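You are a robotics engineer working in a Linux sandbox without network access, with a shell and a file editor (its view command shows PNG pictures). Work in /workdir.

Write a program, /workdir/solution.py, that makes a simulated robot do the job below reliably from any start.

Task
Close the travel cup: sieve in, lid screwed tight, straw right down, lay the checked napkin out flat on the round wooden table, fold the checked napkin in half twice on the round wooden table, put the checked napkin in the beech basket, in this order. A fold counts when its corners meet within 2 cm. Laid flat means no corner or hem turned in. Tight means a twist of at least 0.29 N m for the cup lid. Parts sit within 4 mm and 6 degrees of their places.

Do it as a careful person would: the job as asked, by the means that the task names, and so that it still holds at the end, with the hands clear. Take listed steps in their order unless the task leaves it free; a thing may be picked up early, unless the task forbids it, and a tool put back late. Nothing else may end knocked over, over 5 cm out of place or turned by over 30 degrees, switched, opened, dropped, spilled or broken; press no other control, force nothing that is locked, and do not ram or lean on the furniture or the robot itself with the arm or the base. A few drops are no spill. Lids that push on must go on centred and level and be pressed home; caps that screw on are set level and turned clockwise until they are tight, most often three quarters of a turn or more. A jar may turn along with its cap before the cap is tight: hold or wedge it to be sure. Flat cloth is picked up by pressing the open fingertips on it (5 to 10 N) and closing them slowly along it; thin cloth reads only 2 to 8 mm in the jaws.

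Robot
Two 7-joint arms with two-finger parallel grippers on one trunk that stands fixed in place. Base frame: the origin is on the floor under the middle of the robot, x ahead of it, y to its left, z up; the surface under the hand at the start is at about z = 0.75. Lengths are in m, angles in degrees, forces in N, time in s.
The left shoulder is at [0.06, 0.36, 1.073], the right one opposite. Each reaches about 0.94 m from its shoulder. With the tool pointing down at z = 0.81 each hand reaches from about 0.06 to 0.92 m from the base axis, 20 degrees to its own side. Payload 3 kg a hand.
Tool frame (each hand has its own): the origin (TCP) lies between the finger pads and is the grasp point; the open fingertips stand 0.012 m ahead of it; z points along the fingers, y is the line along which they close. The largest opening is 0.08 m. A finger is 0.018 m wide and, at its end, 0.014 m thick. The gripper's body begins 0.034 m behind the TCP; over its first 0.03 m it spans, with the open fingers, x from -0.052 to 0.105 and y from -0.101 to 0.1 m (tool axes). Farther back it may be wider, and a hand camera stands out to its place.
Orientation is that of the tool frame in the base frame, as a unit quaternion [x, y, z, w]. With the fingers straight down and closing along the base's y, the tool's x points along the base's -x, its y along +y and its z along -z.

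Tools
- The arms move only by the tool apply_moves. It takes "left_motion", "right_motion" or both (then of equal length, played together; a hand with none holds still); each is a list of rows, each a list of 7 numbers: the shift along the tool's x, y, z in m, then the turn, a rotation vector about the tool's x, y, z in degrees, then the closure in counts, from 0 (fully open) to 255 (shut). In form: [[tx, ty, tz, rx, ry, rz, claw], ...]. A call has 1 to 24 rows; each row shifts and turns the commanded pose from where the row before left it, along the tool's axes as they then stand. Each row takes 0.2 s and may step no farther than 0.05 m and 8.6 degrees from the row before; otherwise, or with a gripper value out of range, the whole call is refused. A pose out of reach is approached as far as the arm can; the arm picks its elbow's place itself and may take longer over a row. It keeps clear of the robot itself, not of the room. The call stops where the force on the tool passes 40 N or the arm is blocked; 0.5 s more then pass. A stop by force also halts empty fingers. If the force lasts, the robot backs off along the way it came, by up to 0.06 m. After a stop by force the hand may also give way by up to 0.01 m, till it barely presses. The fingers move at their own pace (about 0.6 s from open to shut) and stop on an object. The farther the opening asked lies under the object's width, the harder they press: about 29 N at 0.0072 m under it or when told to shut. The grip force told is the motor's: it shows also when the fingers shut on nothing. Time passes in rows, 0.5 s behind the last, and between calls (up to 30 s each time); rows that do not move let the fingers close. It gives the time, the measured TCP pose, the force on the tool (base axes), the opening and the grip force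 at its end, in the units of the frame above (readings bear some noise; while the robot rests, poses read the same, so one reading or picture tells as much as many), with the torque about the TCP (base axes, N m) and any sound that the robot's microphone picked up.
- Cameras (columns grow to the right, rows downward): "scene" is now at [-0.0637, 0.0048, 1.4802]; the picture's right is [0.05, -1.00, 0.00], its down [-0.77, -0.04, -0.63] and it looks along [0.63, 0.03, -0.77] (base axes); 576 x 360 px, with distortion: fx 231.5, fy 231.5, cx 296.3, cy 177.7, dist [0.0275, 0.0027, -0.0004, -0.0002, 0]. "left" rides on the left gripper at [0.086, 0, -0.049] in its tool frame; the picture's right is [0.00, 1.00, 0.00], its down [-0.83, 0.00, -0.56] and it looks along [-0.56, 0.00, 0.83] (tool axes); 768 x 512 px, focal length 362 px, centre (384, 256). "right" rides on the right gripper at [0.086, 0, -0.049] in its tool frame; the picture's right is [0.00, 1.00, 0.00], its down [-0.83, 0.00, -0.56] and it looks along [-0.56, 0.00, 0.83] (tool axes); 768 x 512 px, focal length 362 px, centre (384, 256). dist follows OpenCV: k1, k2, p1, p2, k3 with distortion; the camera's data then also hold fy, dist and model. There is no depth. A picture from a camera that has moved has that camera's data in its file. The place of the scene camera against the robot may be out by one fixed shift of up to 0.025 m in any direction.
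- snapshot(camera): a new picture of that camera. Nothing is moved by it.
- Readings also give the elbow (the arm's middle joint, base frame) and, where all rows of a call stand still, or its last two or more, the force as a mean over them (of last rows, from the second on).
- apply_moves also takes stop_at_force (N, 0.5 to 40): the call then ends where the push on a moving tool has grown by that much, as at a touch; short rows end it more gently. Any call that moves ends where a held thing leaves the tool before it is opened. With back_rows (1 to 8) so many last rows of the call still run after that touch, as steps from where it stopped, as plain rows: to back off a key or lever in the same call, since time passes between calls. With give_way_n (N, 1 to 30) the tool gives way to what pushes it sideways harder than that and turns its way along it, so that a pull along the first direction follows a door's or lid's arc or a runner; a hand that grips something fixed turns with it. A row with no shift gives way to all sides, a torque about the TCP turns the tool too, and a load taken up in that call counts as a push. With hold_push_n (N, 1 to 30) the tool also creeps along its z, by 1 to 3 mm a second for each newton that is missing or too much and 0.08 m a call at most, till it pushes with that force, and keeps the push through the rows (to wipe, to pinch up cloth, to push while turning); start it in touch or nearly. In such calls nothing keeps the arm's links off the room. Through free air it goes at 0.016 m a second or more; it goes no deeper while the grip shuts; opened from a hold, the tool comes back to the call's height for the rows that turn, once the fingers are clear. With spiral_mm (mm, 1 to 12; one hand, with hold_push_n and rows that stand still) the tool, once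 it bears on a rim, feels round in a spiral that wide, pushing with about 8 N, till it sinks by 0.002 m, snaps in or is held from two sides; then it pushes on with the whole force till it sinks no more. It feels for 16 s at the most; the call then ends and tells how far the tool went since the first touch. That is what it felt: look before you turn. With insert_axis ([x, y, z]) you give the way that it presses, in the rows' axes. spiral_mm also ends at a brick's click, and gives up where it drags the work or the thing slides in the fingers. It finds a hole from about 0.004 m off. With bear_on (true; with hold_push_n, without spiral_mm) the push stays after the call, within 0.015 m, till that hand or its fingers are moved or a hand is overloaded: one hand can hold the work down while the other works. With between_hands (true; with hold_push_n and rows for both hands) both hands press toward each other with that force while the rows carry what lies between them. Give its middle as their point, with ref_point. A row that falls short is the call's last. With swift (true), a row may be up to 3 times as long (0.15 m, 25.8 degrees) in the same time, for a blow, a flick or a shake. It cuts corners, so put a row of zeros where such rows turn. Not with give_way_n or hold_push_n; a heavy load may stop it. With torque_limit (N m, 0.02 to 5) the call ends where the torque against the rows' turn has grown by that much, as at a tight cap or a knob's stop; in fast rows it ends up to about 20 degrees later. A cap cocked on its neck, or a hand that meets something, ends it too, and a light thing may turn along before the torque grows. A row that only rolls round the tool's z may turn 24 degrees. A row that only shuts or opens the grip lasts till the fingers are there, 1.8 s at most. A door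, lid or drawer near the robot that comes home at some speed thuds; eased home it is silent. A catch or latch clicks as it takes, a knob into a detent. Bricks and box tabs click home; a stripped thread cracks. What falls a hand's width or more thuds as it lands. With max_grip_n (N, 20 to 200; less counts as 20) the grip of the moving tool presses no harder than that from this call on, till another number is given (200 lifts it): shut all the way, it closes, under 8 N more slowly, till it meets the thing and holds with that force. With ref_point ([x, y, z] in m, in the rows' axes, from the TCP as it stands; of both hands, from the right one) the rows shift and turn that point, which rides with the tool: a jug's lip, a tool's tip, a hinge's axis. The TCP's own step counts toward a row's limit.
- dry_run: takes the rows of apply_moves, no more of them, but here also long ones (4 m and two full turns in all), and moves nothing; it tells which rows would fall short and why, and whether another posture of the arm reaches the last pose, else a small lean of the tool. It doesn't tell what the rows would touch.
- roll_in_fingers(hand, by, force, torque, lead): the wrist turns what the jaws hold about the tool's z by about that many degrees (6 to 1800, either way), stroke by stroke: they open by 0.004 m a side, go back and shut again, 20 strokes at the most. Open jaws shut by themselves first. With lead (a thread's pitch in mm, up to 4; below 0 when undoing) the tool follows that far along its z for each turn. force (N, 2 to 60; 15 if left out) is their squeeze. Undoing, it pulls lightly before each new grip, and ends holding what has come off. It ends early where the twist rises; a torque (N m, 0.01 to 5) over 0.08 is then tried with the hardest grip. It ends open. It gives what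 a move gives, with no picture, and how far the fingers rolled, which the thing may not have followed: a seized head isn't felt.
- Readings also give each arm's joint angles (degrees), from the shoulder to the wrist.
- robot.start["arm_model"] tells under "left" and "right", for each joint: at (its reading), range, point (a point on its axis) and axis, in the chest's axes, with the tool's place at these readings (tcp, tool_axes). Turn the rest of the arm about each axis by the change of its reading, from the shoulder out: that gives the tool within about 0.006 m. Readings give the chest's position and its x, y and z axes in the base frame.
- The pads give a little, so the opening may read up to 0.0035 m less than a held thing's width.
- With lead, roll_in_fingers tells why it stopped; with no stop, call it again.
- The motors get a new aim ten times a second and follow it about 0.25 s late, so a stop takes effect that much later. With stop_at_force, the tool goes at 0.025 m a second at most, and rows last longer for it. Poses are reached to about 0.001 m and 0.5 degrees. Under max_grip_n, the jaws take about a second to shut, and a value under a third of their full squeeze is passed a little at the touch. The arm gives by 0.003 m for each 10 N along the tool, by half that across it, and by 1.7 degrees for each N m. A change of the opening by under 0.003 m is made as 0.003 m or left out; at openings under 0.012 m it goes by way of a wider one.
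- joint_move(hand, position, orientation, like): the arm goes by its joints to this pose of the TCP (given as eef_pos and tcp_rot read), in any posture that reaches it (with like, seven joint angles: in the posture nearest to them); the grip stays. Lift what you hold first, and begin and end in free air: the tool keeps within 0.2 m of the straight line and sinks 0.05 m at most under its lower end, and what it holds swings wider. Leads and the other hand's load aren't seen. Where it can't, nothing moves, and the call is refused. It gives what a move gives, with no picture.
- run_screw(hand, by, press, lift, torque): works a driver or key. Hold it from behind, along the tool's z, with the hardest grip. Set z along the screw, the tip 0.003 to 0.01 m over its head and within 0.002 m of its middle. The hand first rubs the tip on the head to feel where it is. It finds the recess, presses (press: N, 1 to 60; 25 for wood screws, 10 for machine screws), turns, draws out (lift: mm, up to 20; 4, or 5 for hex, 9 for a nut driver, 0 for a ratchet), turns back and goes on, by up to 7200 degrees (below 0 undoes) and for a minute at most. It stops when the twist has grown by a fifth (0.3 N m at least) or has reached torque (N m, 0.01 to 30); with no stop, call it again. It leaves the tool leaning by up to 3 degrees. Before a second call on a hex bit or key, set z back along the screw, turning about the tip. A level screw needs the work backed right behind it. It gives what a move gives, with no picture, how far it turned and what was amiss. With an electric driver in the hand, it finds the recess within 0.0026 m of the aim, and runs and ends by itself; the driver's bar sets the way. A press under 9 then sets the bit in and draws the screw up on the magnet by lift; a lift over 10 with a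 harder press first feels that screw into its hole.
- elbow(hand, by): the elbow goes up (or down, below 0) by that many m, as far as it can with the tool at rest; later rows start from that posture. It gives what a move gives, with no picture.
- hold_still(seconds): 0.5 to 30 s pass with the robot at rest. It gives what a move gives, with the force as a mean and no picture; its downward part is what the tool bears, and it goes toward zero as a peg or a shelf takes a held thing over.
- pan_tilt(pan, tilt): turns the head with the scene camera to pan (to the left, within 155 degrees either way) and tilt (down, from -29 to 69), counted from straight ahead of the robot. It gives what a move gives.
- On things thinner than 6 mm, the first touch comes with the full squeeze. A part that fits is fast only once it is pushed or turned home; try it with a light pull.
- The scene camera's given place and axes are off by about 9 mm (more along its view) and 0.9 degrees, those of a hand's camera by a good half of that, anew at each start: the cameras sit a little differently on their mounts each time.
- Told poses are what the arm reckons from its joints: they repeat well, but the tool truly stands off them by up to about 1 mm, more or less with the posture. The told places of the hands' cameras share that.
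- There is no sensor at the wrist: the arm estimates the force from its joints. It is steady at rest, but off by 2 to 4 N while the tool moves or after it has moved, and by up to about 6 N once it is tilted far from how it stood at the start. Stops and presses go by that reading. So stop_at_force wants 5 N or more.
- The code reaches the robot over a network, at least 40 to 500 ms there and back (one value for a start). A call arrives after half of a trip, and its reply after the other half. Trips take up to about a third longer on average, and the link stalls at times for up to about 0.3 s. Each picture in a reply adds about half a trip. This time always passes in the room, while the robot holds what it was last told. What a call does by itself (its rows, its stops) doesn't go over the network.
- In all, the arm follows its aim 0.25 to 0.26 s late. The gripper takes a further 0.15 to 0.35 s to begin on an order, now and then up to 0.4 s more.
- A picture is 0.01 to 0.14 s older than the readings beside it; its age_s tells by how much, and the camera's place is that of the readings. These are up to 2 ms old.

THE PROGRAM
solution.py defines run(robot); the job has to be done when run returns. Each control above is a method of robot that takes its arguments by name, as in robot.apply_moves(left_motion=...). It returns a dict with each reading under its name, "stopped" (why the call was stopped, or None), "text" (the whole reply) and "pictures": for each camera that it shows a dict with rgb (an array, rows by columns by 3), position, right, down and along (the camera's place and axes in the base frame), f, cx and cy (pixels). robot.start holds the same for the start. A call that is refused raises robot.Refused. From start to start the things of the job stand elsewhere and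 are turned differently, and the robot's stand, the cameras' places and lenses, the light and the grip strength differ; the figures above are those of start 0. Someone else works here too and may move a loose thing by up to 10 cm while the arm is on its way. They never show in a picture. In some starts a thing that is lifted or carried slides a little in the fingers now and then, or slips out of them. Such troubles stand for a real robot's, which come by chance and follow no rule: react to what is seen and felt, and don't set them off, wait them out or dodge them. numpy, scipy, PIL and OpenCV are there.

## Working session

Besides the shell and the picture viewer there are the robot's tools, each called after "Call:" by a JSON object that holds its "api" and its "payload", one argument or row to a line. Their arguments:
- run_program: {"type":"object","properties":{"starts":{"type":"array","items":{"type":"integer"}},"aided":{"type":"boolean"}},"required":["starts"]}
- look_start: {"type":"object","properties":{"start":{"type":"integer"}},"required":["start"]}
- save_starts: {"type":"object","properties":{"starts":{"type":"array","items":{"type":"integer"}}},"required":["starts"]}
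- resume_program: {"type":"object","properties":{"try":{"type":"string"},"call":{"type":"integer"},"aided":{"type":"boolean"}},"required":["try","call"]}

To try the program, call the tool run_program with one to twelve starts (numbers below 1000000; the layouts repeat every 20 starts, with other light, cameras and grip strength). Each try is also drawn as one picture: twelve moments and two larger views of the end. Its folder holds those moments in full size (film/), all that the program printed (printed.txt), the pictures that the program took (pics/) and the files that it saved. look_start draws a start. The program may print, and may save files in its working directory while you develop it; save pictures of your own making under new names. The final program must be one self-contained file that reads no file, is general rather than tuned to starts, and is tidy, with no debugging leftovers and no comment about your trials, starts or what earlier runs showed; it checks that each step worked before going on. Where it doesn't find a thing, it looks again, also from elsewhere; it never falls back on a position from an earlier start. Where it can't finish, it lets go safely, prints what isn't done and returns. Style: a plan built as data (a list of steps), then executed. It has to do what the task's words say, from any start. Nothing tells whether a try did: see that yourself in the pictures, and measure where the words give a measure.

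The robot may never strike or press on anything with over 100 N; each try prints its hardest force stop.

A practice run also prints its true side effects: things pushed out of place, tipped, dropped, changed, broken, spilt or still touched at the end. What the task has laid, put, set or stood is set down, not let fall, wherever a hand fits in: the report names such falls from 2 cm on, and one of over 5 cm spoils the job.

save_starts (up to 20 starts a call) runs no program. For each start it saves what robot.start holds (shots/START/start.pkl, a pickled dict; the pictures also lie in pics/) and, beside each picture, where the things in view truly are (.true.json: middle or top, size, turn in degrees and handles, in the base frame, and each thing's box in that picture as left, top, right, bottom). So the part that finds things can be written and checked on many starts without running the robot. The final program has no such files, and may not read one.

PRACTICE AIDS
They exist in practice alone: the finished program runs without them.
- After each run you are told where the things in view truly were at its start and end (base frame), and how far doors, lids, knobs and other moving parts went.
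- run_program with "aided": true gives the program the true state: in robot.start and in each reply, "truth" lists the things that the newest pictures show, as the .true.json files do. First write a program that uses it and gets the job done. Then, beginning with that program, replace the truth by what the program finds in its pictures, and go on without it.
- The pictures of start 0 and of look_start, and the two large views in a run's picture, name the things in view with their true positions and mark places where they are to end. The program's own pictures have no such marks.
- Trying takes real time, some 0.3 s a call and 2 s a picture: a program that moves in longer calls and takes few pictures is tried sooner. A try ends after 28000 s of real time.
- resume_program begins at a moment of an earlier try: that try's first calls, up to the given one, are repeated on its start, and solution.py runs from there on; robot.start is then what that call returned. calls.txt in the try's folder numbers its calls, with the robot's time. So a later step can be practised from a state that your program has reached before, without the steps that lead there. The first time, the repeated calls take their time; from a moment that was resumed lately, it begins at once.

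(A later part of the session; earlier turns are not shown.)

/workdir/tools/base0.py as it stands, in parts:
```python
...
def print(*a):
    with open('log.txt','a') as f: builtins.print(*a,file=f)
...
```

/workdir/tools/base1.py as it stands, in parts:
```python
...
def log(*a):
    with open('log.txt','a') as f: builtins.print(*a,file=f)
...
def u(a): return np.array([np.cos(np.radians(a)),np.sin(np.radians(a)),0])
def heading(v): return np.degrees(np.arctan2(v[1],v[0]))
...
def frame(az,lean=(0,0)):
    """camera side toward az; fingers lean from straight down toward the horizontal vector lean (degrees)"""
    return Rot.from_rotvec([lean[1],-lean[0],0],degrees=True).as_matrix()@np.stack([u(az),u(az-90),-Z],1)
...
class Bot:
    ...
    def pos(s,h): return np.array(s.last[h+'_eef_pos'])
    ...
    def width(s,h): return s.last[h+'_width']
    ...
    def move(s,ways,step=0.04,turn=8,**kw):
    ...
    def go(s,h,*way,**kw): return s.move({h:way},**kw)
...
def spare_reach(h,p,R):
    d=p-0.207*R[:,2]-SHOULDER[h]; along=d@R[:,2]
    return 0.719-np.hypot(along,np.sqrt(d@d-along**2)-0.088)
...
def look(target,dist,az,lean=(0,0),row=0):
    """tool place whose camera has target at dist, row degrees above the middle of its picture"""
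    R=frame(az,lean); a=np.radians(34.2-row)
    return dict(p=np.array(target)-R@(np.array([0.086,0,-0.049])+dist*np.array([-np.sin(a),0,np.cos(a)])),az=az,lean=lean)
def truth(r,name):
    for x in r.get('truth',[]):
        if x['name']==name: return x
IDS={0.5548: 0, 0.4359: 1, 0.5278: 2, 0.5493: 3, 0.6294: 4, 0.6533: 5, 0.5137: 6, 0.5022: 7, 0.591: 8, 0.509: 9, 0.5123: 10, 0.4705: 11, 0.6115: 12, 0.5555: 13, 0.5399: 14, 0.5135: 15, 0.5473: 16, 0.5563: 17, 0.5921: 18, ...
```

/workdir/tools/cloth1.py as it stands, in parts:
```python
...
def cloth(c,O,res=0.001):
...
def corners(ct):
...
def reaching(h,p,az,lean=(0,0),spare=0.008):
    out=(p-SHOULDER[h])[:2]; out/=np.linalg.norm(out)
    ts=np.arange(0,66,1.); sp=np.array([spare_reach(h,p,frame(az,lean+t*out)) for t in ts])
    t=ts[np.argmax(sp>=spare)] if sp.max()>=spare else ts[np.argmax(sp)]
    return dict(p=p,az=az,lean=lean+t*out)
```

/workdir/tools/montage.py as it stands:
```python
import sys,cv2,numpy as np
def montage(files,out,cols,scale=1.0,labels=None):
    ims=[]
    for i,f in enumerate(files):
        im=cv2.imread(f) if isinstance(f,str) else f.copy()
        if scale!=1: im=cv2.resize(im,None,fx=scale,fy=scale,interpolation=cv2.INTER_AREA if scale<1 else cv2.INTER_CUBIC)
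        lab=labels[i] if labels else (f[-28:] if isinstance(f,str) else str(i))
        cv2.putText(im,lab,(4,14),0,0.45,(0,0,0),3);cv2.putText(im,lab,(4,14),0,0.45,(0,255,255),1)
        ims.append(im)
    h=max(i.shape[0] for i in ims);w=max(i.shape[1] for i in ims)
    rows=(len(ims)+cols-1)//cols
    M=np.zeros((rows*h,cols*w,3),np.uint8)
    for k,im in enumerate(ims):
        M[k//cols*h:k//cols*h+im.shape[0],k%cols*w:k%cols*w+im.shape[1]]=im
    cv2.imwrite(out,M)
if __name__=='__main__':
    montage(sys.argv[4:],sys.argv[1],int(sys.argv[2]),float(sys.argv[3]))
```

View /workdir/tmp/m.png

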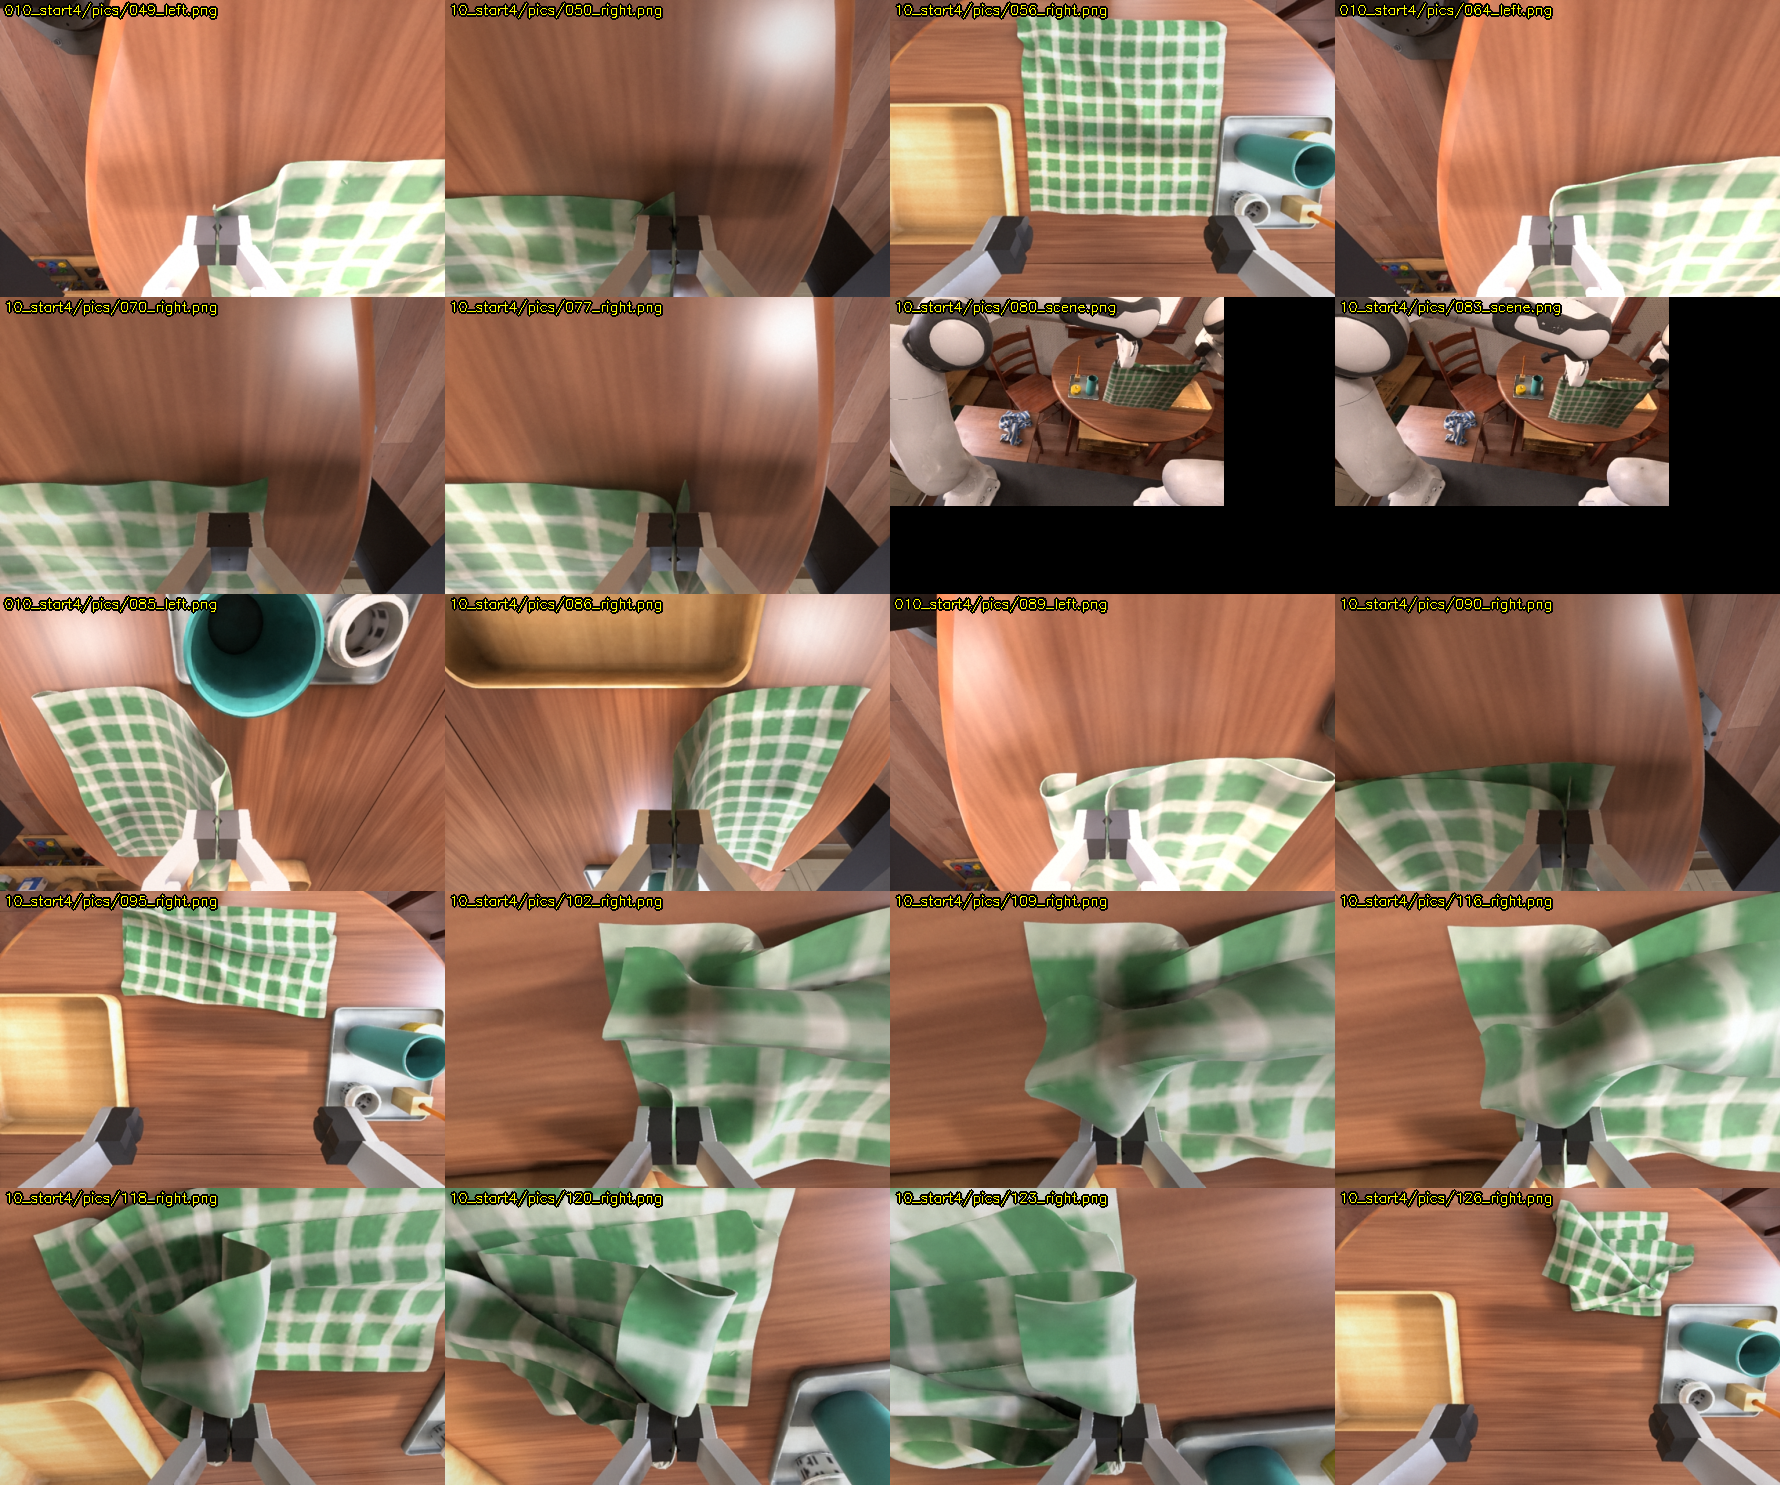

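```bash
cd /workdir; awk '/^def run|^V=|^VAR/{p=1} p' runs/006_start2/solution.py | cut -c1-260; for d in runs/005_* runs/006_*; do echo $d $(head -c 500 $d/printed.txt | tr '\n' ' '); done
```

```text
V={0:(0,0.023,0.03,'push',0),2:(0,0.023,0.03,'pos',1),3:(0,0.026,0.03,'pos',2),6:(0,0.026,0.03,'one',1),8:(0,0.02,0.026,'pos',0),14:(0,0.026,0.04,'one',2),
   16:(1,0.02,0.03,'pos',0),4:(1,0.02,0.03,'push',1),11:(1,0.026,0.034,'pos',2),9:(1,0.026,0.034,'one',1),12:(1,0.016,0.024,'pos',2),13:(1,0.02,0.03,'one',0)}
def run(robot):
    b=Bot(robot)
    s=IDS[robot.start['left_eef_pos'][0]]; kind,l,w,mode,rel=V[s]
    O=np.array(truth(robot.start,'round wooden table')['top'])-[0.833,-0.381,0.75]
    say=lambda *a: builtins.print(*a,end='; ')
    def at(*p): return O+np.array(p)
    def up(h,dz): return b.pose(h)[0]+[0,0,dz]
    def grab(h,c,a,sg,watch=False):
        az=a+sg*45*kind     # closing direction, pointing into the cloth
        R=hand(az-sg*90,0) if h=='right' and sg<0 or h=='left' else hand(az+90,0)
        if h=='left': R=hand(az-90,0)
        for k in range(3):
            p=c+(l+0.003*k-w/2)*u(az)-sg*kind*0.011*u(az+90); p[2]=0.762
            b.go(h,[(p+[0,0,0.06],R,claw(w)),(p+[0,0,0.007],R)])
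            b.go(h,[(p-[0,0,0.008],R)],step=0.004,stop_at_force=5)
            if mode=='push': b.go(h,[(None,None,None,2),(None,None,255,5)],hold_push_n=7)
            elif mode=='one': b.go(h,[(None,None,None,2),(None,None,255,1),(None,None,255,2)],hold_push_n=7)
            elif watch:
                q=up(h,-0.002)
                for cw in (w*0.6,w*0.3): b.go(h,[(q,None,None,1),(q,None,claw(cw),1)]); b.snap(h)
                b.go(h,[(q,None,None,1),(q,None,255,1)])
            else: b.go(h,[(up(h,-0.002),None,None,2),(None,None,255,3),(None,None,255,2)])
            b.claw[h]=255
            b.go(h,[(up(h,0.015),None)])
            wd=b.last[h+'_width']; say(h[0],wd,b.last[h+'_grasp_force'])
            if wd>0.0005: return
            b.go(h,[(up(h,0.02),None,claw(w))])
            t=truth(robot.snapshot(camera=h),'checked napkin')
            if t: T=np.array(t['own_corners']); c=T[np.argmin(np.linalg.norm(T-c,axis=1))]
        raise StopIteration
    def release(dirs):
        # dirs: inward direction of each hand's corner
        hs=list(dirs); P={h:b.pose(h)[0] for h in hs}
        steps=[[(0,0.769,0.0),(0,0.769,0.03),(0,0.769,0.03),(0,0.80,0.03)],
               [(0,0.782,0.0),(0,0.782,0.03),(0,0.782,0.03),(0,0.81,0.03)],
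               [(0,0.769,0.0),(0,0.769,0.03),(0,0.769,0.03),(-0.035,0.766,0.03),(-0.035,0.80,0.03)]][rel]
        for h in hs:
            b.go(h,[(np.r_[(P[h]+d*u(dirs[h]))[:2],z],None,claw(o)) for d,z,o in steps],step=0.012)
    try:
        sync(b,[((at(0.42,0.05,1.0),hand(-45,0)),(at(0.46,-0.35,0.95),hand(0,0)))])
        grab('right',at(0.457,-0.339,0.75),-75,1,True)
        b.snap('right')
        b.go('right',[(at(0.45,-0.33,0.80),None),(at(0.44,-0.25,0.80),rz(20)@b.pose('right')[1]),(at(0.44,-0.22,0.785),None)],step=0.02)
        release({'right':-55+45*kind})
        view=look(at(0.52,-0.37,0.75),0.33,0,85); view=(view[0]+[0.03,0,0.02],view[1])
        b.go('right',[(at(0.44,-0.3,0.98),None,0),view])
        c,a,_=survey(b,O)
        b.go('right',[(at(0.48,-0.55,0.92),hand(30,0))])
        b.go('left',[(at(0.42,-0.2,0.98),None)])
        grab('left',c[3],a[3],1); grab('right',c[2],a[2],-1)
        def L(t,az=-45,dy=0): return rz(az)@ry(-t)@rz(-az)@hand(-135+45*kind+dy,0)
        def Rr(dy=0): return hand(135-45*kind-dy,0)
        g=0.165-(0.011 if kind else 0.7*l)-0.003
        def pair(x,z,t,dy=0,dg=0): return ((at(x,-0.365+g+dg,z),L(t,dy=dy)),(at(x,-0.365-g-dg,z),Rr(dy)))
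        sync(b,[pair(0.44,0.85,0,dg=-0.015),pair(0.46,1.15,0)],step=0.03)
        say('held',b.last['left_width'],b.last['right_width'])
        sync(b,[pair(0.73,1.11,45)],step=0.03)
        sync(b,[pair(0.71,1.05,45),pair(0.46,0.81,0),pair(0.41,0.785,0)],step=0.025)
        release({'left':-45+45*kind,'right':45-45*kind})
        def clear(): sync(b,[((up('left',0.1),None,0),(up('right',0.1),None,0)),((at(0.35,0.05,1.0),None),view)])
        clear()
        c,a,op=survey(b,O); say('open',op)
        if op<0.9: return
        b.go('right',[(at(0.42,-0.55,0.92),hand(60,0))])
        b.go('left',[(at(0.42,-0.2,0.98),None)])
        grab('left',c[3],-45,1); grab('right',c[2],45,-1)
        sync(b,[pair(0.38,0.85,0),pair(0.385,0.915,0)],step=0.025)
        sync(b,[pair(0.23,0.80,0)],step=0.025)
        nap(b,'scene')
        sync(b,[pair(0.39,0.90,0),pair(0.47,0.87,0),pair(0.53,0.80,5),pair(0.535,0.785,10)],step=0.025)
        nap(b,'left'); nap(b,'right')
        release({'left':135+45*kind,'right':-135-45*kind})
        clear()
        c,a,op=survey(b,O); say('fold',np.round(c[3]-c[0],3),np.round(c[2]-c[1],3))
    except StopIteration: pass
runs/005_start0 right 0.0; right 0.0; left 0.0092; right 0.0; right 0.0018;
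runs/005_start11 right 0.0; right 0.0; left 0.0; left 0.0; right 0.0; right 0.0015;
runs/005_start14 right 0.0; right 0.0015; left 0.002; right 0.0015;
runs/005_start16 right 0.0018; left 0.0018; right 0.0; right 0.0;
runs/005_start2 right 0.0015; left 0.0015; right 0.0019;
runs/005_start3 right 0.0023; left 0.0023; right 0.0027;
runs/005_start4 right 0.0021; left 0.0021; right 0.0; right 0.0;
runs/005_start6 right 0.0021; left 0.0022; right 0.0; right 0.0017;
runs/005_start8 right 0.0; right 0.0064; left 0.0018; right 0.017;
runs/005_start9 right 0.0015; left 0.0019; right 0.0015;
runs/006_start0 r 0.0016 29.1; l 0.0018 28.7; r 0.0 21.8; r 0.0 22.4; r 0.0 21.9;
runs/006_start11 r 0.0004 0.1; r 0.0 33.7; r 0.0006 0.1; l 0.0006 0.0; r 0.0 34.1; r 0.0049 44.2; held 0.0006 0.0049; open 0.4;
runs/006_start12 r 0.0 9.2; r 0.0 9.1; r 0.0 9.5;
runs/006_start13 r 0.0 29.3; r 0.0 29.3; r 0.002 38.8; l 0.0016 38.2; r 0.0 30.3; r 0.0066 38.6; held 0.0016 0.0016; open 0.91; l 0.0016 38.2; r 0.002 38.2; fold [ 0.026 -0.003 0.006] [0.051 0.005 0.008];
runs/006_start14 r 0.0015 28.3; l 0.0018 27.9; r 0.0 21.7; r 0.0 22.0; r 0.002 27.9; held 0.0018 0.002; open 0.97; l 0.0013 27.8; r 0.0018 28.4; fold [-0.082 0.011 0.01 ] [0.012 0.036 0.008];
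runs/006_start16 r 0.0 1.6; r 0.0 0.0; r 0.0018 10.6; l 0.0019 4.2; r 0.0 0.0; r 0.009 27.9; held 0.0019 0.0086; open 0.97; l 0.0018 30.0; r 0.0022 15.9; fold [-0.161 -0.025 0.001] [-0.177 -0.005 0.003];
runs/006_start2 r 0.0015 18.5; l 0.0019 5.4; r 0.0 24.9; r 0.0 21.1; r 0.0 21.0;
runs/006_start3 r 0.0015 17.2; l 0.0021 5.8; r 0.0 0.0; r 0.0 0.2; r 0.0 0.0;
runs/006_start4 r 0.0 17.8; r 0.0 17.9; r 0.0014 23.0; l 0.0018 23.1; r 0.0 18.2; r 0.0 17.8; r 0.0018 22.8; held 0.0018 0.0018; open 0.97; l 0.0018 23.0; r 0.0018 23.2; fold [-0.077 -0.009 0.019] [-0.063 -0.009 0.006];
runs/006_start6 r 0.0017 21.9; l 0.0018 21.7; r 0.0 15.5; r 0.0 16.9; r 0.0 17.5;
runs/006_start8 r 0.0016 14.5; l 0.0018 17.0; r 0.0 1.9; r 0.0 8.4; r 0.0 6.7;
runs/006_start9 r 0.0 26.0; r 0.0 29.0; r 0.0015 37.6; l 0.0019 36.4; r 0.0 28.9; r 0.0015 36.7; held 0.0019 0.0015; open 0.62;
```

```bash
cd /workdir; sed -n 50,60p runs/010_start4/calls.txt | cut -c1-150; cat > tmp/e11.py <<'E'
import os
def run(robot):
    b=Bot(robot); h='right'; rng=np.random.default_rng(int.from_bytes(os.urandom(4),'little'))
    say=lambda *a: builtins.print(*a,end='; ')
    t0=time.time()
    b.go(h,dict(p=[0.55,-0.32,0.9],az=270,lean=(0,0),w=0.05))
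    trials=[(w,F,m) for w in (0.03,0.04,0.05) for F in (4,10) for m in ('one','slow','steps')]
    spots=[(x,y) for x in (0.47,0.57,0.67) for y in (-0.42,-0.37,-0.32,-0.27,-0.22)]
    for k,i in enumerate(rng.permutation(len(trials))):
        w,F,m=trials[i]; x,y=spots[(k*4)%15]+rng.uniform(-0.01,0.01,2)
        b.go(h,dict(p=[x,y,0.80],w=w),dict(z=0.768))
        b.go(h,dict(n=4),hold_push_n=F); z0=b.pos(h)[2]; f0=b.last[h+'_force'][2]
        if m=='steps': st=b.go(h,dict(w=0.013,n=int((w-0.013)/0.0035)),dict(w=0),dict(n=2),hold_push_n=F,max_grip_n=200)
        else: st=b.go(h,dict(w=0),dict(n=2),hold_push_n=F,max_grip_n=20 if m=='slow' else 200)
        z1=b.pos(h)[2]; f1=b.last[h+'_force'][2]; w1=b.width(h)
        b.go(h,dict(z=0.776))
        say(w,F,m,round(x,3),round(y,3),z0,f0,z1,f1,w1,'->',b.width(h),b.last[h+'_grasp_force'],'STOP' if st else '','\n')
        if b.width(h)>0.0005:
            b.go(h,dict(z=z0+0.0005),dict(w=w+0.004,n=4),dict(n=1),dict(z=0.80),max_grip_n=200)
        else: b.go(h,dict(z=0.80))
        if k%6==5: robot.snapshot(camera=h)
    say(time.time()-t0)
E
cat tools/base1.py tools/cloth1.py tmp/e11.py > solution.py
```

```text
50 107.1 s apply_moves
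51 113.8 s apply_moves
52 114.9 s apply_moves
53 115.3 s snapshot
54 117.0 s apply_moves
55 118.7 s apply_moves
56 120.5 s apply_moves
57 123.5 s apply_moves
58 124.8 s apply_moves
59 125.2 s snapshot
60 129.1 s apply_moves
```

Call:
{"api": "resume_program", "payload": {
  "try": "010_start4",
  "call": 56,
  "aided": true
}}

```text
start 4: the program ran to its end; ended at 352 s after 94 calls; force stops 0; side effects: picnic napkin is still touched; picture: runs/011_start4/film.png
truly, at the start (base frame, m): travel cup middle [0.611, -0.091, 0.814], turned -90.0 degrees; pip sieve middle [0.708, -0.093, 0.773], turned -90.0 degrees; drinking straw middle [0.711, -0.006, 0.849], turned -90.0 degrees; cup lid middle [0.611, -0.004, 0.774], turned -90.0 degrees; checked napkin middle [0.548, -0.329, 0.767], its own corners [[0.65, -0.27, 0.752], [0.642, -0.36, 0.751], [0.563, -0.484, 0.751], [0.457, -0.289, 0.752]], 32% lying open; round wooden table top [0.833, -0.331, 0.75], turned -90.0 degrees; beech basket inside top [0.651, -0.606, 0.755], turned -90.0 degrees
truly, at the end (base frame, m): travel cup middle [0.611, -0.091, 0.814], turned -90.0 degrees; pip sieve middle [0.708, -0.093, 0.773], turned -90.0 degrees; drinking straw middle [0.711, -0.006, 0.849], turned -90.0 degrees; cup lid middle [0.611, -0.004, 0.774], turned -90.0 degrees; checked napkin middle [0.55, -0.309, 0.753], its own corners [[0.723, -0.154, 0.751], [0.685, -0.485, 0.751], [0.393, -0.468, 0.751], [0.426, -0.158, 0.768]], 89% lying open; beech basket inside top [0.651, -0.606, 0.755], turned -90.0 degrees; cup tray middle [0.656, -0.051, 0.772], turned -90.0 degrees; beech basket middle [0.651, -0.606, 0.77], turned -90.0 degrees
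0.03 4 steps 0.466 -0.421 0.7638 4.2 0.7639 3.6 0.0003 -> 0.0003 0.0  
; 0.05 10 steps 0.463 -0.212 0.7781 -0.2 0.7638 3.1 0.0018 -> 0.0018 23.0  
; 0.04 10 slow 0.575 -0.266 0.7637 10.3 0.7638 8.6 0.0095 -> 0.0018 23.1  
; 0.03 10 steps 0.665 -0.327 0.7638 10.3 0.7638 9.7 0.0 -> 0.0 17.9  
; 0.04 4 slow 0.466 -0.36 0.7639 0.1 0.7637 3.2 0.0021 -> 0.0021 23.1  
; 0.03 4 slow 0.576 -0.429 0.7638 4.7 0.7638 4.6 0.0018 -> 0.0018 22.8  
; 0.05 4 one 0.568 -0.229 0.7637 4.2 0.7637 4.1 0.0021 -> 0.0021 2.8  
; 0.03 10 slow 0.68 -0.265 0.7635 10.0 0.7635 9.8 0.0 -> 0.0 18.0  
; 0.04 10 steps 0.477 -0.319 0.7634 11.0 0.7635 10.6 0.0024 -> 0.0021 2.9  
; 0.03 4 one 0.572 -0.363 0.7636 4.9 0.7636 4.2 0.0014 -> 0.0 18.1  
; 0.05 10 one 0.67 -0.412 0.7634 10.3 0.7635 9.4 0.0021 -> 0.0021 22.8  
; 0.05 4 slow 0.661 -0.23 0.7636 6.7 0.7636 5.7 0.0018 -> 0.0018 23.2  
; 0.03 10 one 0.466 -0.274 0.7636 9.6 0.7635 10.7 0.0018 -> 0.0018 22.8  
; 0.04 4 one 0.564 -0.312 0.7637 3.5 0.7636 5.4 0.0021 -> 0.0021 4.7  
; 0.04 4 steps 0.662 -0.369 0.7636 3.4 0.7636 3.8 0.0021 -> 0.0021 23.1  
; 0.04 10 one 0.476 -0.423 0.7635 10.2 0.7636 11.1 0.0046 -> 0.0018 23.2  
; 0.05 10 slow 0.473 -0.222 0.7911 3.2 0.7853 0.8 0.0 -> 0.0 3.9  
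; 0.05 4 steps 0.562 -0.279 0.7637 4.5 0.7637 5.5 0.0021 -> 0.0021 4.4  
; 905.3119204044342;
```

```bash
cd /workdir
grep -n "w=0.002" runs/011_start4/log.txt | cut -c1-150 | sed 's/az=270 e=[^ ]*//' | head -30; ls runs/011_start4/pics; python3 tools/montage.py tmp/m.png 2 0.8 $(ls runs/011_start4/film/*.png | tail -2) $(ls runs/011_start4/pics/*.png | tail -2)
```

```text
24:t=179.1 r [0.4666,-0.3587,0.7637]  F=[-0.5,0.9,3.2] T=-0.06 w=0.0021 g=22.9 q=[-45,27,34,147,-57,18,-48]  
25:t=180.3 r [0.4662,-0.3595,0.7759]  F=[0.0,0.7,-1.9] T=0.05 w=0.0021 g=23.1 q=[-47,25,37,148,-53,19,-51]  
34:t=205.4 r [0.5675,-0.228,0.7637]  F=[-0.5,0.7,4.1] T=0.07 w=0.0021 g=2.8 q=[-48,57,58,124,-73,48,-30]  
35:t=206.4 r [0.5673,-0.2287,0.7751]  F=[0.3,0.5,-0.1] T=0.01 w=0.0021 g=2.8 q=[-49,56,60,125,-72,49,-31]  
44:t=229.6 r [0.4776,-0.3181,0.7635]  F=[0.8,-0.5,10.6] T=-0.13 w=0.0024 g=3.1 q=[-67,48,59,142,-80,40,-31]  
45:t=230.7 r [0.476,-0.3187,0.7756]  F=[0.6,1.2,-1.3] T=-0.04 w=0.0021 g=2.9 q=[-68,46,62,144,-78,41,-32]  
54:t=252.9 r [0.6703,-0.4105,0.7635]  F=[-2.3,1.2,9.4] T=-0.03 w=0.0021 g=23.1 q=[-56,62,55,106,-67,52,-57]  
55:t=253.9 r [0.6687,-0.412,0.7738]  F=[0.6,-0.7,-1.1] T=0.05 w=0.0021 g=22.8 q=[-56,60,56,107,-66,53,-57]  
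69:t=291.1 r [0.5636,-0.3117,0.7636]  F=[-0.1,-1.6,5.4] T=-0.02 w=0.0021 g=4.1 q=[-56,51,55,128,-71,43,-39]  
70:t=292.2 r [0.5626,-0.3121,0.7739]  F=[-0.1,1.1,-1.9] T=-0.01 w=0.0021 g=4.7 q=[-57,50,57,128,-69,44,-40]  
74:t=307.5 r [0.663,-0.3696,0.7636]  F=[1.1,1.6,3.8] T=0.09 w=0.0021 g=22.9 q=[-51,59,53,108,-64,49,-53]  
75:t=308.6 r [0.6619,-0.3694,0.7748]  F=[0.7,0.1,-1.5] T=-0.06 w=0.0021 g=23.1 q=[-52,57,54,109,-63,50,-54]  
89:t=347.7 r [0.5611,-0.2774,0.7637]  F=[-0.3,-0.7,5.5] T=0.05 w=0.0021 g=3.6 q=[-50,49,53,128,-68,41,-36]  
90:t=348.8 r [0.561,-0.2779,0.7747]  F=[0.1,0.4,-1.1] T=0.15 w=0.0021 g=4.4 q=[-51,48,55,128,-67,41,-37]  
113_right.json
113_right.png
150_right.json
150_right.png
186_right.json
186_right.png
```

View /workdir/runs/011_start4/film.png

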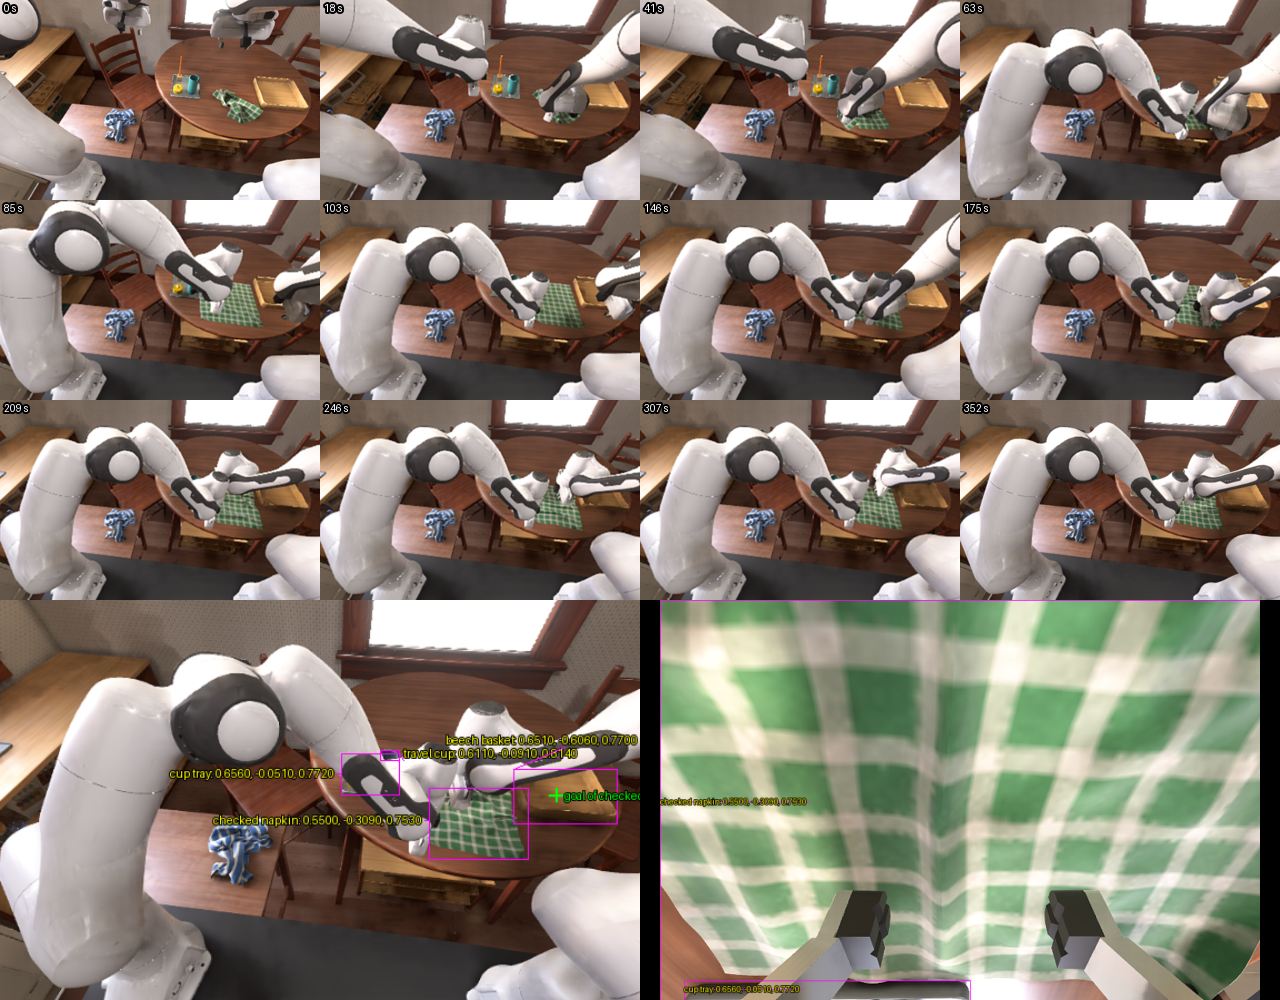

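```bash
cd /workdir; cat > tmp/e12.py <<'E'
# variant: release, two-layer pinches in turn, basket
V={0:(0,'0123',0),2:(1,'1230',1),3:(2,'2301',2),6:(0,'3012',1),8:(0,'1023',2),14:(2,'0213',0),
   5:(0,'1203',0),15:(2,'0321',1),1:(0,'2103',2),4:(1,'3102',0),10:(0,'0132',1),9:(2,'1302',2)}
TWO={'0':dict(e=-0.004,w=0.05,asym=1),'1':dict(e=0.008,w=0.046,asym=1,peel=0.014),'2':dict(e=0.008,w=0.046,asym=0,peel=0.014),'3':dict(e=-0.012,w=0.07,asym=0)}
def run(robot):
    b=Bot(robot); LR=('left','right'); SG={'left':1,'right':-1}
    rel,order,bk=V[IDS[robot.start['left_eef_pos'][0]]]
    O=np.array(truth(robot.start,'round wooden table')['top'])-[0.833,-0.381,0.75]
    def say(*a): builtins.print(*a,end='; '); log('SAY',*a)
    def at(*p): return O+np.array(p)
    def xy(p,z): return np.r_[p[:2],z]
    def mm(v): return str(np.round(np.array(v)*1000).astype(int).tolist()).replace(' ','')
    def nap(cam='scene'):
        r=robot.snapshot(camera=cam); x=truth(r,'checked napkin')
        if x is None: return nap()
        T=np.array(x['own_corners']); log('NAP',cam,mm(T-O),x['lies_open'],x['top_z'],mm(np.array(x['corners'])-O)); return T,x,r['pictures'][cam]
    S=0.013; E=0.006; W=0.042; OFF=E+W
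    def land(h,p,az,w,lean=(0,0),F=6):
        b.go(h,dict(p=xy(p,0.83),az=az,lean=lean,w=w),dict(z=0.785)); b.go(h,dict(z=0.769),step=0.008)
        b.go(h,dict(n=4),hold_push_n=F)
    def pinch(h,c,phi,az,e=E,w=W,asym=0,peel=0):
        d=u(phi); p=c+(e+w/2)*d
        if peel:
            land(h,p-peel*d,az,w,-7*d[:2],5); b.go(h,dict(d=peel*d),step=0.005,hold_push_n=5)
            b.go(h,dict(lean=(0,0),d=-0.003*Z-0.001*d),turn=2.5,hold_push_n=6); b.go(h,dict(n=2),hold_push_n=7); robot.snapshot(camera=h)
        else: land(h,p,az,w)
        if asym: b.go(h,dict(w=0.013,d=(w-0.013)/2*d,n=int((w-0.013)/0.0045)),dict(w=0,d=0.005*d),dict(n=2),hold_push_n=6)
        else: b.go(h,dict(w=0),dict(n=2),hold_push_n=6)
        for k in range(2):
            if b.last[h+'_grasp_force']>10: break
            say('weak',b.width(h),b.last[h+'_grasp_force']); b.go(h,dict(d=0.002*Z),dict(w=0.012),dict(w=0),dict(n=2))
        b.go(h,dict(z=0.778))
        return b.width(h)>0.0008
    def grab(h,c,phi,side,az=None,**kw):
        az=phi+90*side if az is None else az
        for k in range(3):
            if pinch(h,c-side*S*u(phi+90),phi,az,**kw): robot.snapshot(camera=h); return
            say('miss',h[0]); b.go(h,dict(z=0.79)); kw['w']=kw.get('w',W)+0.005
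        raise StopIteration
    def release(hs,phi,w=W,rel=rel):
        d=u(phi)
        if rel==0:
            b.move({h:[dict(z=0.768)] for h in hs},step=0.008); b.move({h:[dict(n=3)] for h in hs},hold_push_n=5)
            b.move({h:[dict(w=0.013,d=-0.0065*d),dict(w=w+0.004,d=-(w-0.009)/2*d,n=int((w-0.009)/0.0045)),dict(n=1)] for h in hs},hold_push_n=4); way=[]
        if rel==1: way=[dict(z=0.7655),dict(w=w+0.004,d=-w/2*d,n=6),dict(n=1)]
        if rel==2: way=[dict(z=0.770),dict(w=w),dict(d=-0.002*Z),dict(d=-(w+0.01)*d)]
        b.move({h:way+[dict(z=0.80)] for h in hs},step=0.01)
    def slide(h,p,d,az,w=0,turn=0):
        land(h,p,az,w,F=5); b.go(h,dict(d=xy(d,0),turn=turn,n=2),dict(n=1),step=0.012,turn=4,hold_push_n=5); b.go(h,dict(z=0.82))
    def pair(c,z,phi,half,spread=0):
        return {h:reaching(h,xy(c+SG[h]*half*u(phi+90),z),phi+90*SG[h],-SG[h]*spread*u(phi+90)[:2]) for h in LR}
    def fly(keys,step=0.025,spread=0,**kw):
        K=np.array([np.r_[c[:2],z,phi,half] for c,z,phi,half in keys]); pts=[K[0]]
        for a,c in zip(K,K[1:]): pts+=list(np.linspace(a,c,2+int((np.linalg.norm((c-a)[:3])+abs(c[3]-a[3])*0.003)/step))[1:])
        ps=[pair(np.r_[k[:2],0],k[2],k[3],k[4],spread) for k in pts]
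        stop=b.move({h:[p[h] for p in ps] for h in LR},step=step*1.5,**kw)
        if kw: return stop
        if stop: say(stop[:80]); raise StopIteration
        for h in LR:
            d=np.linalg.norm(b.pos(h)-ps[-1][h]['p'])
            if d>0.005: say('short',h[0],round(d,3))
    def held():
        d=b.pos('left')-b.pos('right'); return (b.pos('left')+b.pos('right'))/2,heading(d)-90,np.linalg.norm(d)/2
    def taut(c,z,phi,g):
        st=fly([(c,z,phi,g+0.008)],stop_at_force=5); g2=held()[2]-0.003; say('half',round(g2,4),bool(st)); fly([(c,z,phi,g2)]); return g2
    view=look(at(0.56,-0.37,0.75),0.36,180,24*u(180)[:2],8)
    def clear():
        b.move({h:[dict(d=0.14*Z,w=0.08)] for h in LR})
        b.move({'left':[dict(p=at(0.36,0.03,1.0),lean=(0,0),az=90)],'right':[dict(z=1.0),view]})
    def again():
        b.go('right',dict(z=0.95,w=0.08),view); return nap('right')
    def layfold(c,phi,L,spread=0):
        top=0.762+L; c0,phi0,g=held()
        fly([(c0,0.80,phi0,g),(c0+0.04*u(phi0),0.90,phi0,g),(c0+0.05*u(phi0),top+0.03,phi0,g),(c-0.005*u(phi),top+0.025,phi,g)],spread=spread); b.move({h:[dict(n=4)] for h in LR}); nap()
        fly([(c-0.005*u(phi),top+0.025,phi,g),(c+0.005*u(phi),top-0.012,phi,g),(c+0.06*u(phi),top-0.055,phi,g),(c+0.18*u(phi),top-0.165,phi,g)],0.02,spread)
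        nap('left'); return nap('right')[0],g
    def back(c,phi,c1,phi1,g,L,off,spread=0):
        fly([(c+0.18*u(phi),0.762+L-0.165,phi,g),(c1+0.125*u(phi1),0.865,phi1,g),(c1+(off+0.02)*u(phi1),0.815,phi1,g),(c1+off*u(phi1),0.78,phi1,g)],0.02,spread); nap('left'); nap('right')
    try:
        b.move({'left':[dict(p=at(0.40,0.05,1.0),az=90)],'right':[dict(p=at(0.46,-0.35,0.95),az=195)]})
        p=at(0.457,-0.339,0.75)+0.028*u(-75); slide('right',p,at(0.45,-0.195,0.75)+0.028*u(-50)-p,195,0.012,25)
        T,x,pic=again(); cs=corners(cloth(pic,O)); a=[min(cs,key=lambda k:np.linalg.norm(k['tip']-p[:2]))['az'] for p in T]; say('slid',mm((T-O)[2:,:2]),round(a[2]),round(a[3]))
        b.move({'left':[dict(p=at(0.42,-0.2,0.98),az=90)],'right':[dict(p=at(0.47,-0.55,0.92),az=270,lean=(0,0))]})
        grab('left',T[3],a[3]+45,1); grab('right',T[2],a[2]-45,-1)
        g=0.165-S; Y=-0.367; L=0.33-OFF; c0,phi0,g0=held()
        fly([(c0,0.80,phi0,min(g0,g-0.012)),(at(0.47,Y,0),0.92,0,g-0.012),(at(0.48,Y,0),1.12,0,g-0.012)],0.03); g=taut(at(0.48,Y,0),1.12,0,g)
        X=0.745
        while spare_reach('left',at(X,Y+g,1.05),frame(90,reaching('left',at(X,Y+g,1.05),90)['lean']))<0.003: X-=0.005
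        fly([(at(0.48,Y,0),1.12,0,g),(at(X,Y,0),1.08,0,g)],0.03); b.move({h:[dict(n=3)] for h in LR}); nap()
        fly([(at(X,Y,0),1.08,0,g),(at(X-0.003,Y,0),1.04,0,g),(at(X-0.135,Y,0),0.935,0,g),(at(X-0.235,Y,0),0.84,0,g),(at(X-L+0.005,Y,0),0.795,0,g),(at(X-L-0.003,Y,0),0.78,0,g)]); nap('left'); nap('right')
        release(LR,0); clear()
        T,x,_=nap('right'); say('FLAT',x['lies_open'],round(X,3),mm((T-O)[:,:2]))
        if x['lies_open']<0.85: return
        short=0.40-(T[3]-O)[0]
        if short>0.008:
            slide('right',(T[0]+T[1])/2-0.02*u(0),(short+0.005)*u(0),180,0.08); T,x,_=again(); say('PULLED',x['lies_open'],mm((T-O)[:,:2]))
        phi=heading(T[3]-T[2])-90
        b.move({'left':[dict(p=at(0.42,-0.2,0.98),az=90)],'right':[dict(p=at(0.42,-0.53,0.92),az=270,lean=(0,0))]})
        grab('left',T[3],phi,1); grab('right',T[2],phi,-1)
        phi=57; c=at(0.395,-0.32,0)+0.165*u(phi-90)
        T,g=layfold(c,phi,L)
        c1=(T[0]+T[1])/2; phi1=heading(T[0]-T[1])-90; say('hem',mm((c1-c)[:2]),round(phi1-phi),mm(np.linalg.norm(T[0]-T[1])))
        back(c,phi,c1,phi1,g,L,OFF); release(LR,phi1); clear()
        def err(T): return mm([[(T[i]-T[j])@u(phi1+k) for k in (0,90)] for i,j in ((3,0),(2,1))])
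        T,x,_=nap('right'); say('FOLD1',err(T),x['top_z'])
        did=0
        for i,j,k in ((3,0,-45),(2,1,45)):
            if np.linalg.norm(T[i]-T[j])>0.006: slide('right',T[i]+0.028*u(phi1+k),T[j]-T[i],phi1+180+k*(k>0)); did=1
        if did: T,x,_=again(); say('SLID',err(T),x['top_z'])
        phi=heading(T[1]-T[0]); n=u(phi+90)
        b.move({'left':[dict(p=at(0.42,-0.05,0.98),az=phi+90)],'right':[dict(p=at(0.40,-0.40,0.92),az=phi-90,lean=(0,0))]})
        for k in order:
            kw=TWO[k]; c=T[3] if kw.get('peel') else T[0]
            c=c+n*(max(T[0]@n,T[3]@n)-c@n+S)
            ok=pinch('right',c,phi,phi-90,**kw); b.go('right',dict(z=0.795)); T2,_,_=nap('right')
            say('two',k,err(T),b.width('right'),mm(T2[[0,3],2]-0.75))
            if ok and min(T2[[0,3],2])>0.765: break
            b.go('right',dict(z=0.778))
            if ok: release(['right'],phi,kw['w'],0)
            b.go('right',dict(z=0.85,w=0.08)); T,_,_=nap('right')
        else: return
        off=kw['e']+kw['w']; L=0.33-off
        FL=T[0]+0.152*n; b.go('right',dict(z=0.778))
        grab('left',FL,phi,1,e=kw['e'] if kw['e']>0 else 0.004,w=off-max(kw['e'],0.004),asym=kw['asym'])
        c=at(0.40,-0.36,0); T,g=layfold(c,0,L)
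        c1=(T[1]+T[2])/2; say('hem2',mm((c1-c)[:2]),mm(T[1]-T[2]),round(g,3)); c1=c1+(S+g)*u(90)
        back(c,0,c1,0,g,L,off); release(LR,0,kw['w']); clear()
        T,x,_=nap('right'); say('FOLD2',mm((T-T.mean(0))[:,:2]),x['top_z'])
        K=T.mean(0); far=np.array(x['corners'])[:,0].max()
        m=np.r_[far,K[1]+0.078,0]
        kw=[dict(e=-0.006,w=0.06,asym=1),dict(e=-0.012,w=0.06,asym=0),dict(e=-0.006,w=0.08,asym=1)][bk]
        b.go('right',dict(p=xy(m,0.95),az=270,lean=(0,0)))
        grab('right',m,180,0,az=270,**kw); say('four',b.width('right')); hang=far-K[0]-kw['e']-kw['w']
        b.go('right',dict(p=xy(m-0.07*u(0),0.82)),dict(p=xy(m-0.1*u(0),0.97)),dict(p=at(0.575,-0.656,0.97)),dict(n=4),step=0.025); nap()
        b.go('right',dict(p=at(0.575,-0.656,0.767+hang)),dict(p=at(0.575+hang*0.7,-0.656,0.775+hang*0.45)),dict(p=at(0.575+hang,-0.656,0.785)),step=0.02)
        nap('right'); b.go('right',dict(z=0.778),dict(w=0.06,d=0.02*u(0),n=5),dict(n=1),dict(z=0.85)); b.go('right',look(at(0.65,-0.656,0.75),0.3,180,24*u(180)[:2],8))
        T,x,_=nap('right'); say('BASKET',mm((T-T.mean(0))[:,:2]),x['top_z'])
    except StopIteration: say('gave up')
E
cat tools/base1.py tools/cloth1.py tmp/e12.py > solution.py; python3 -c "import solution"
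```

```text
(no output)
```

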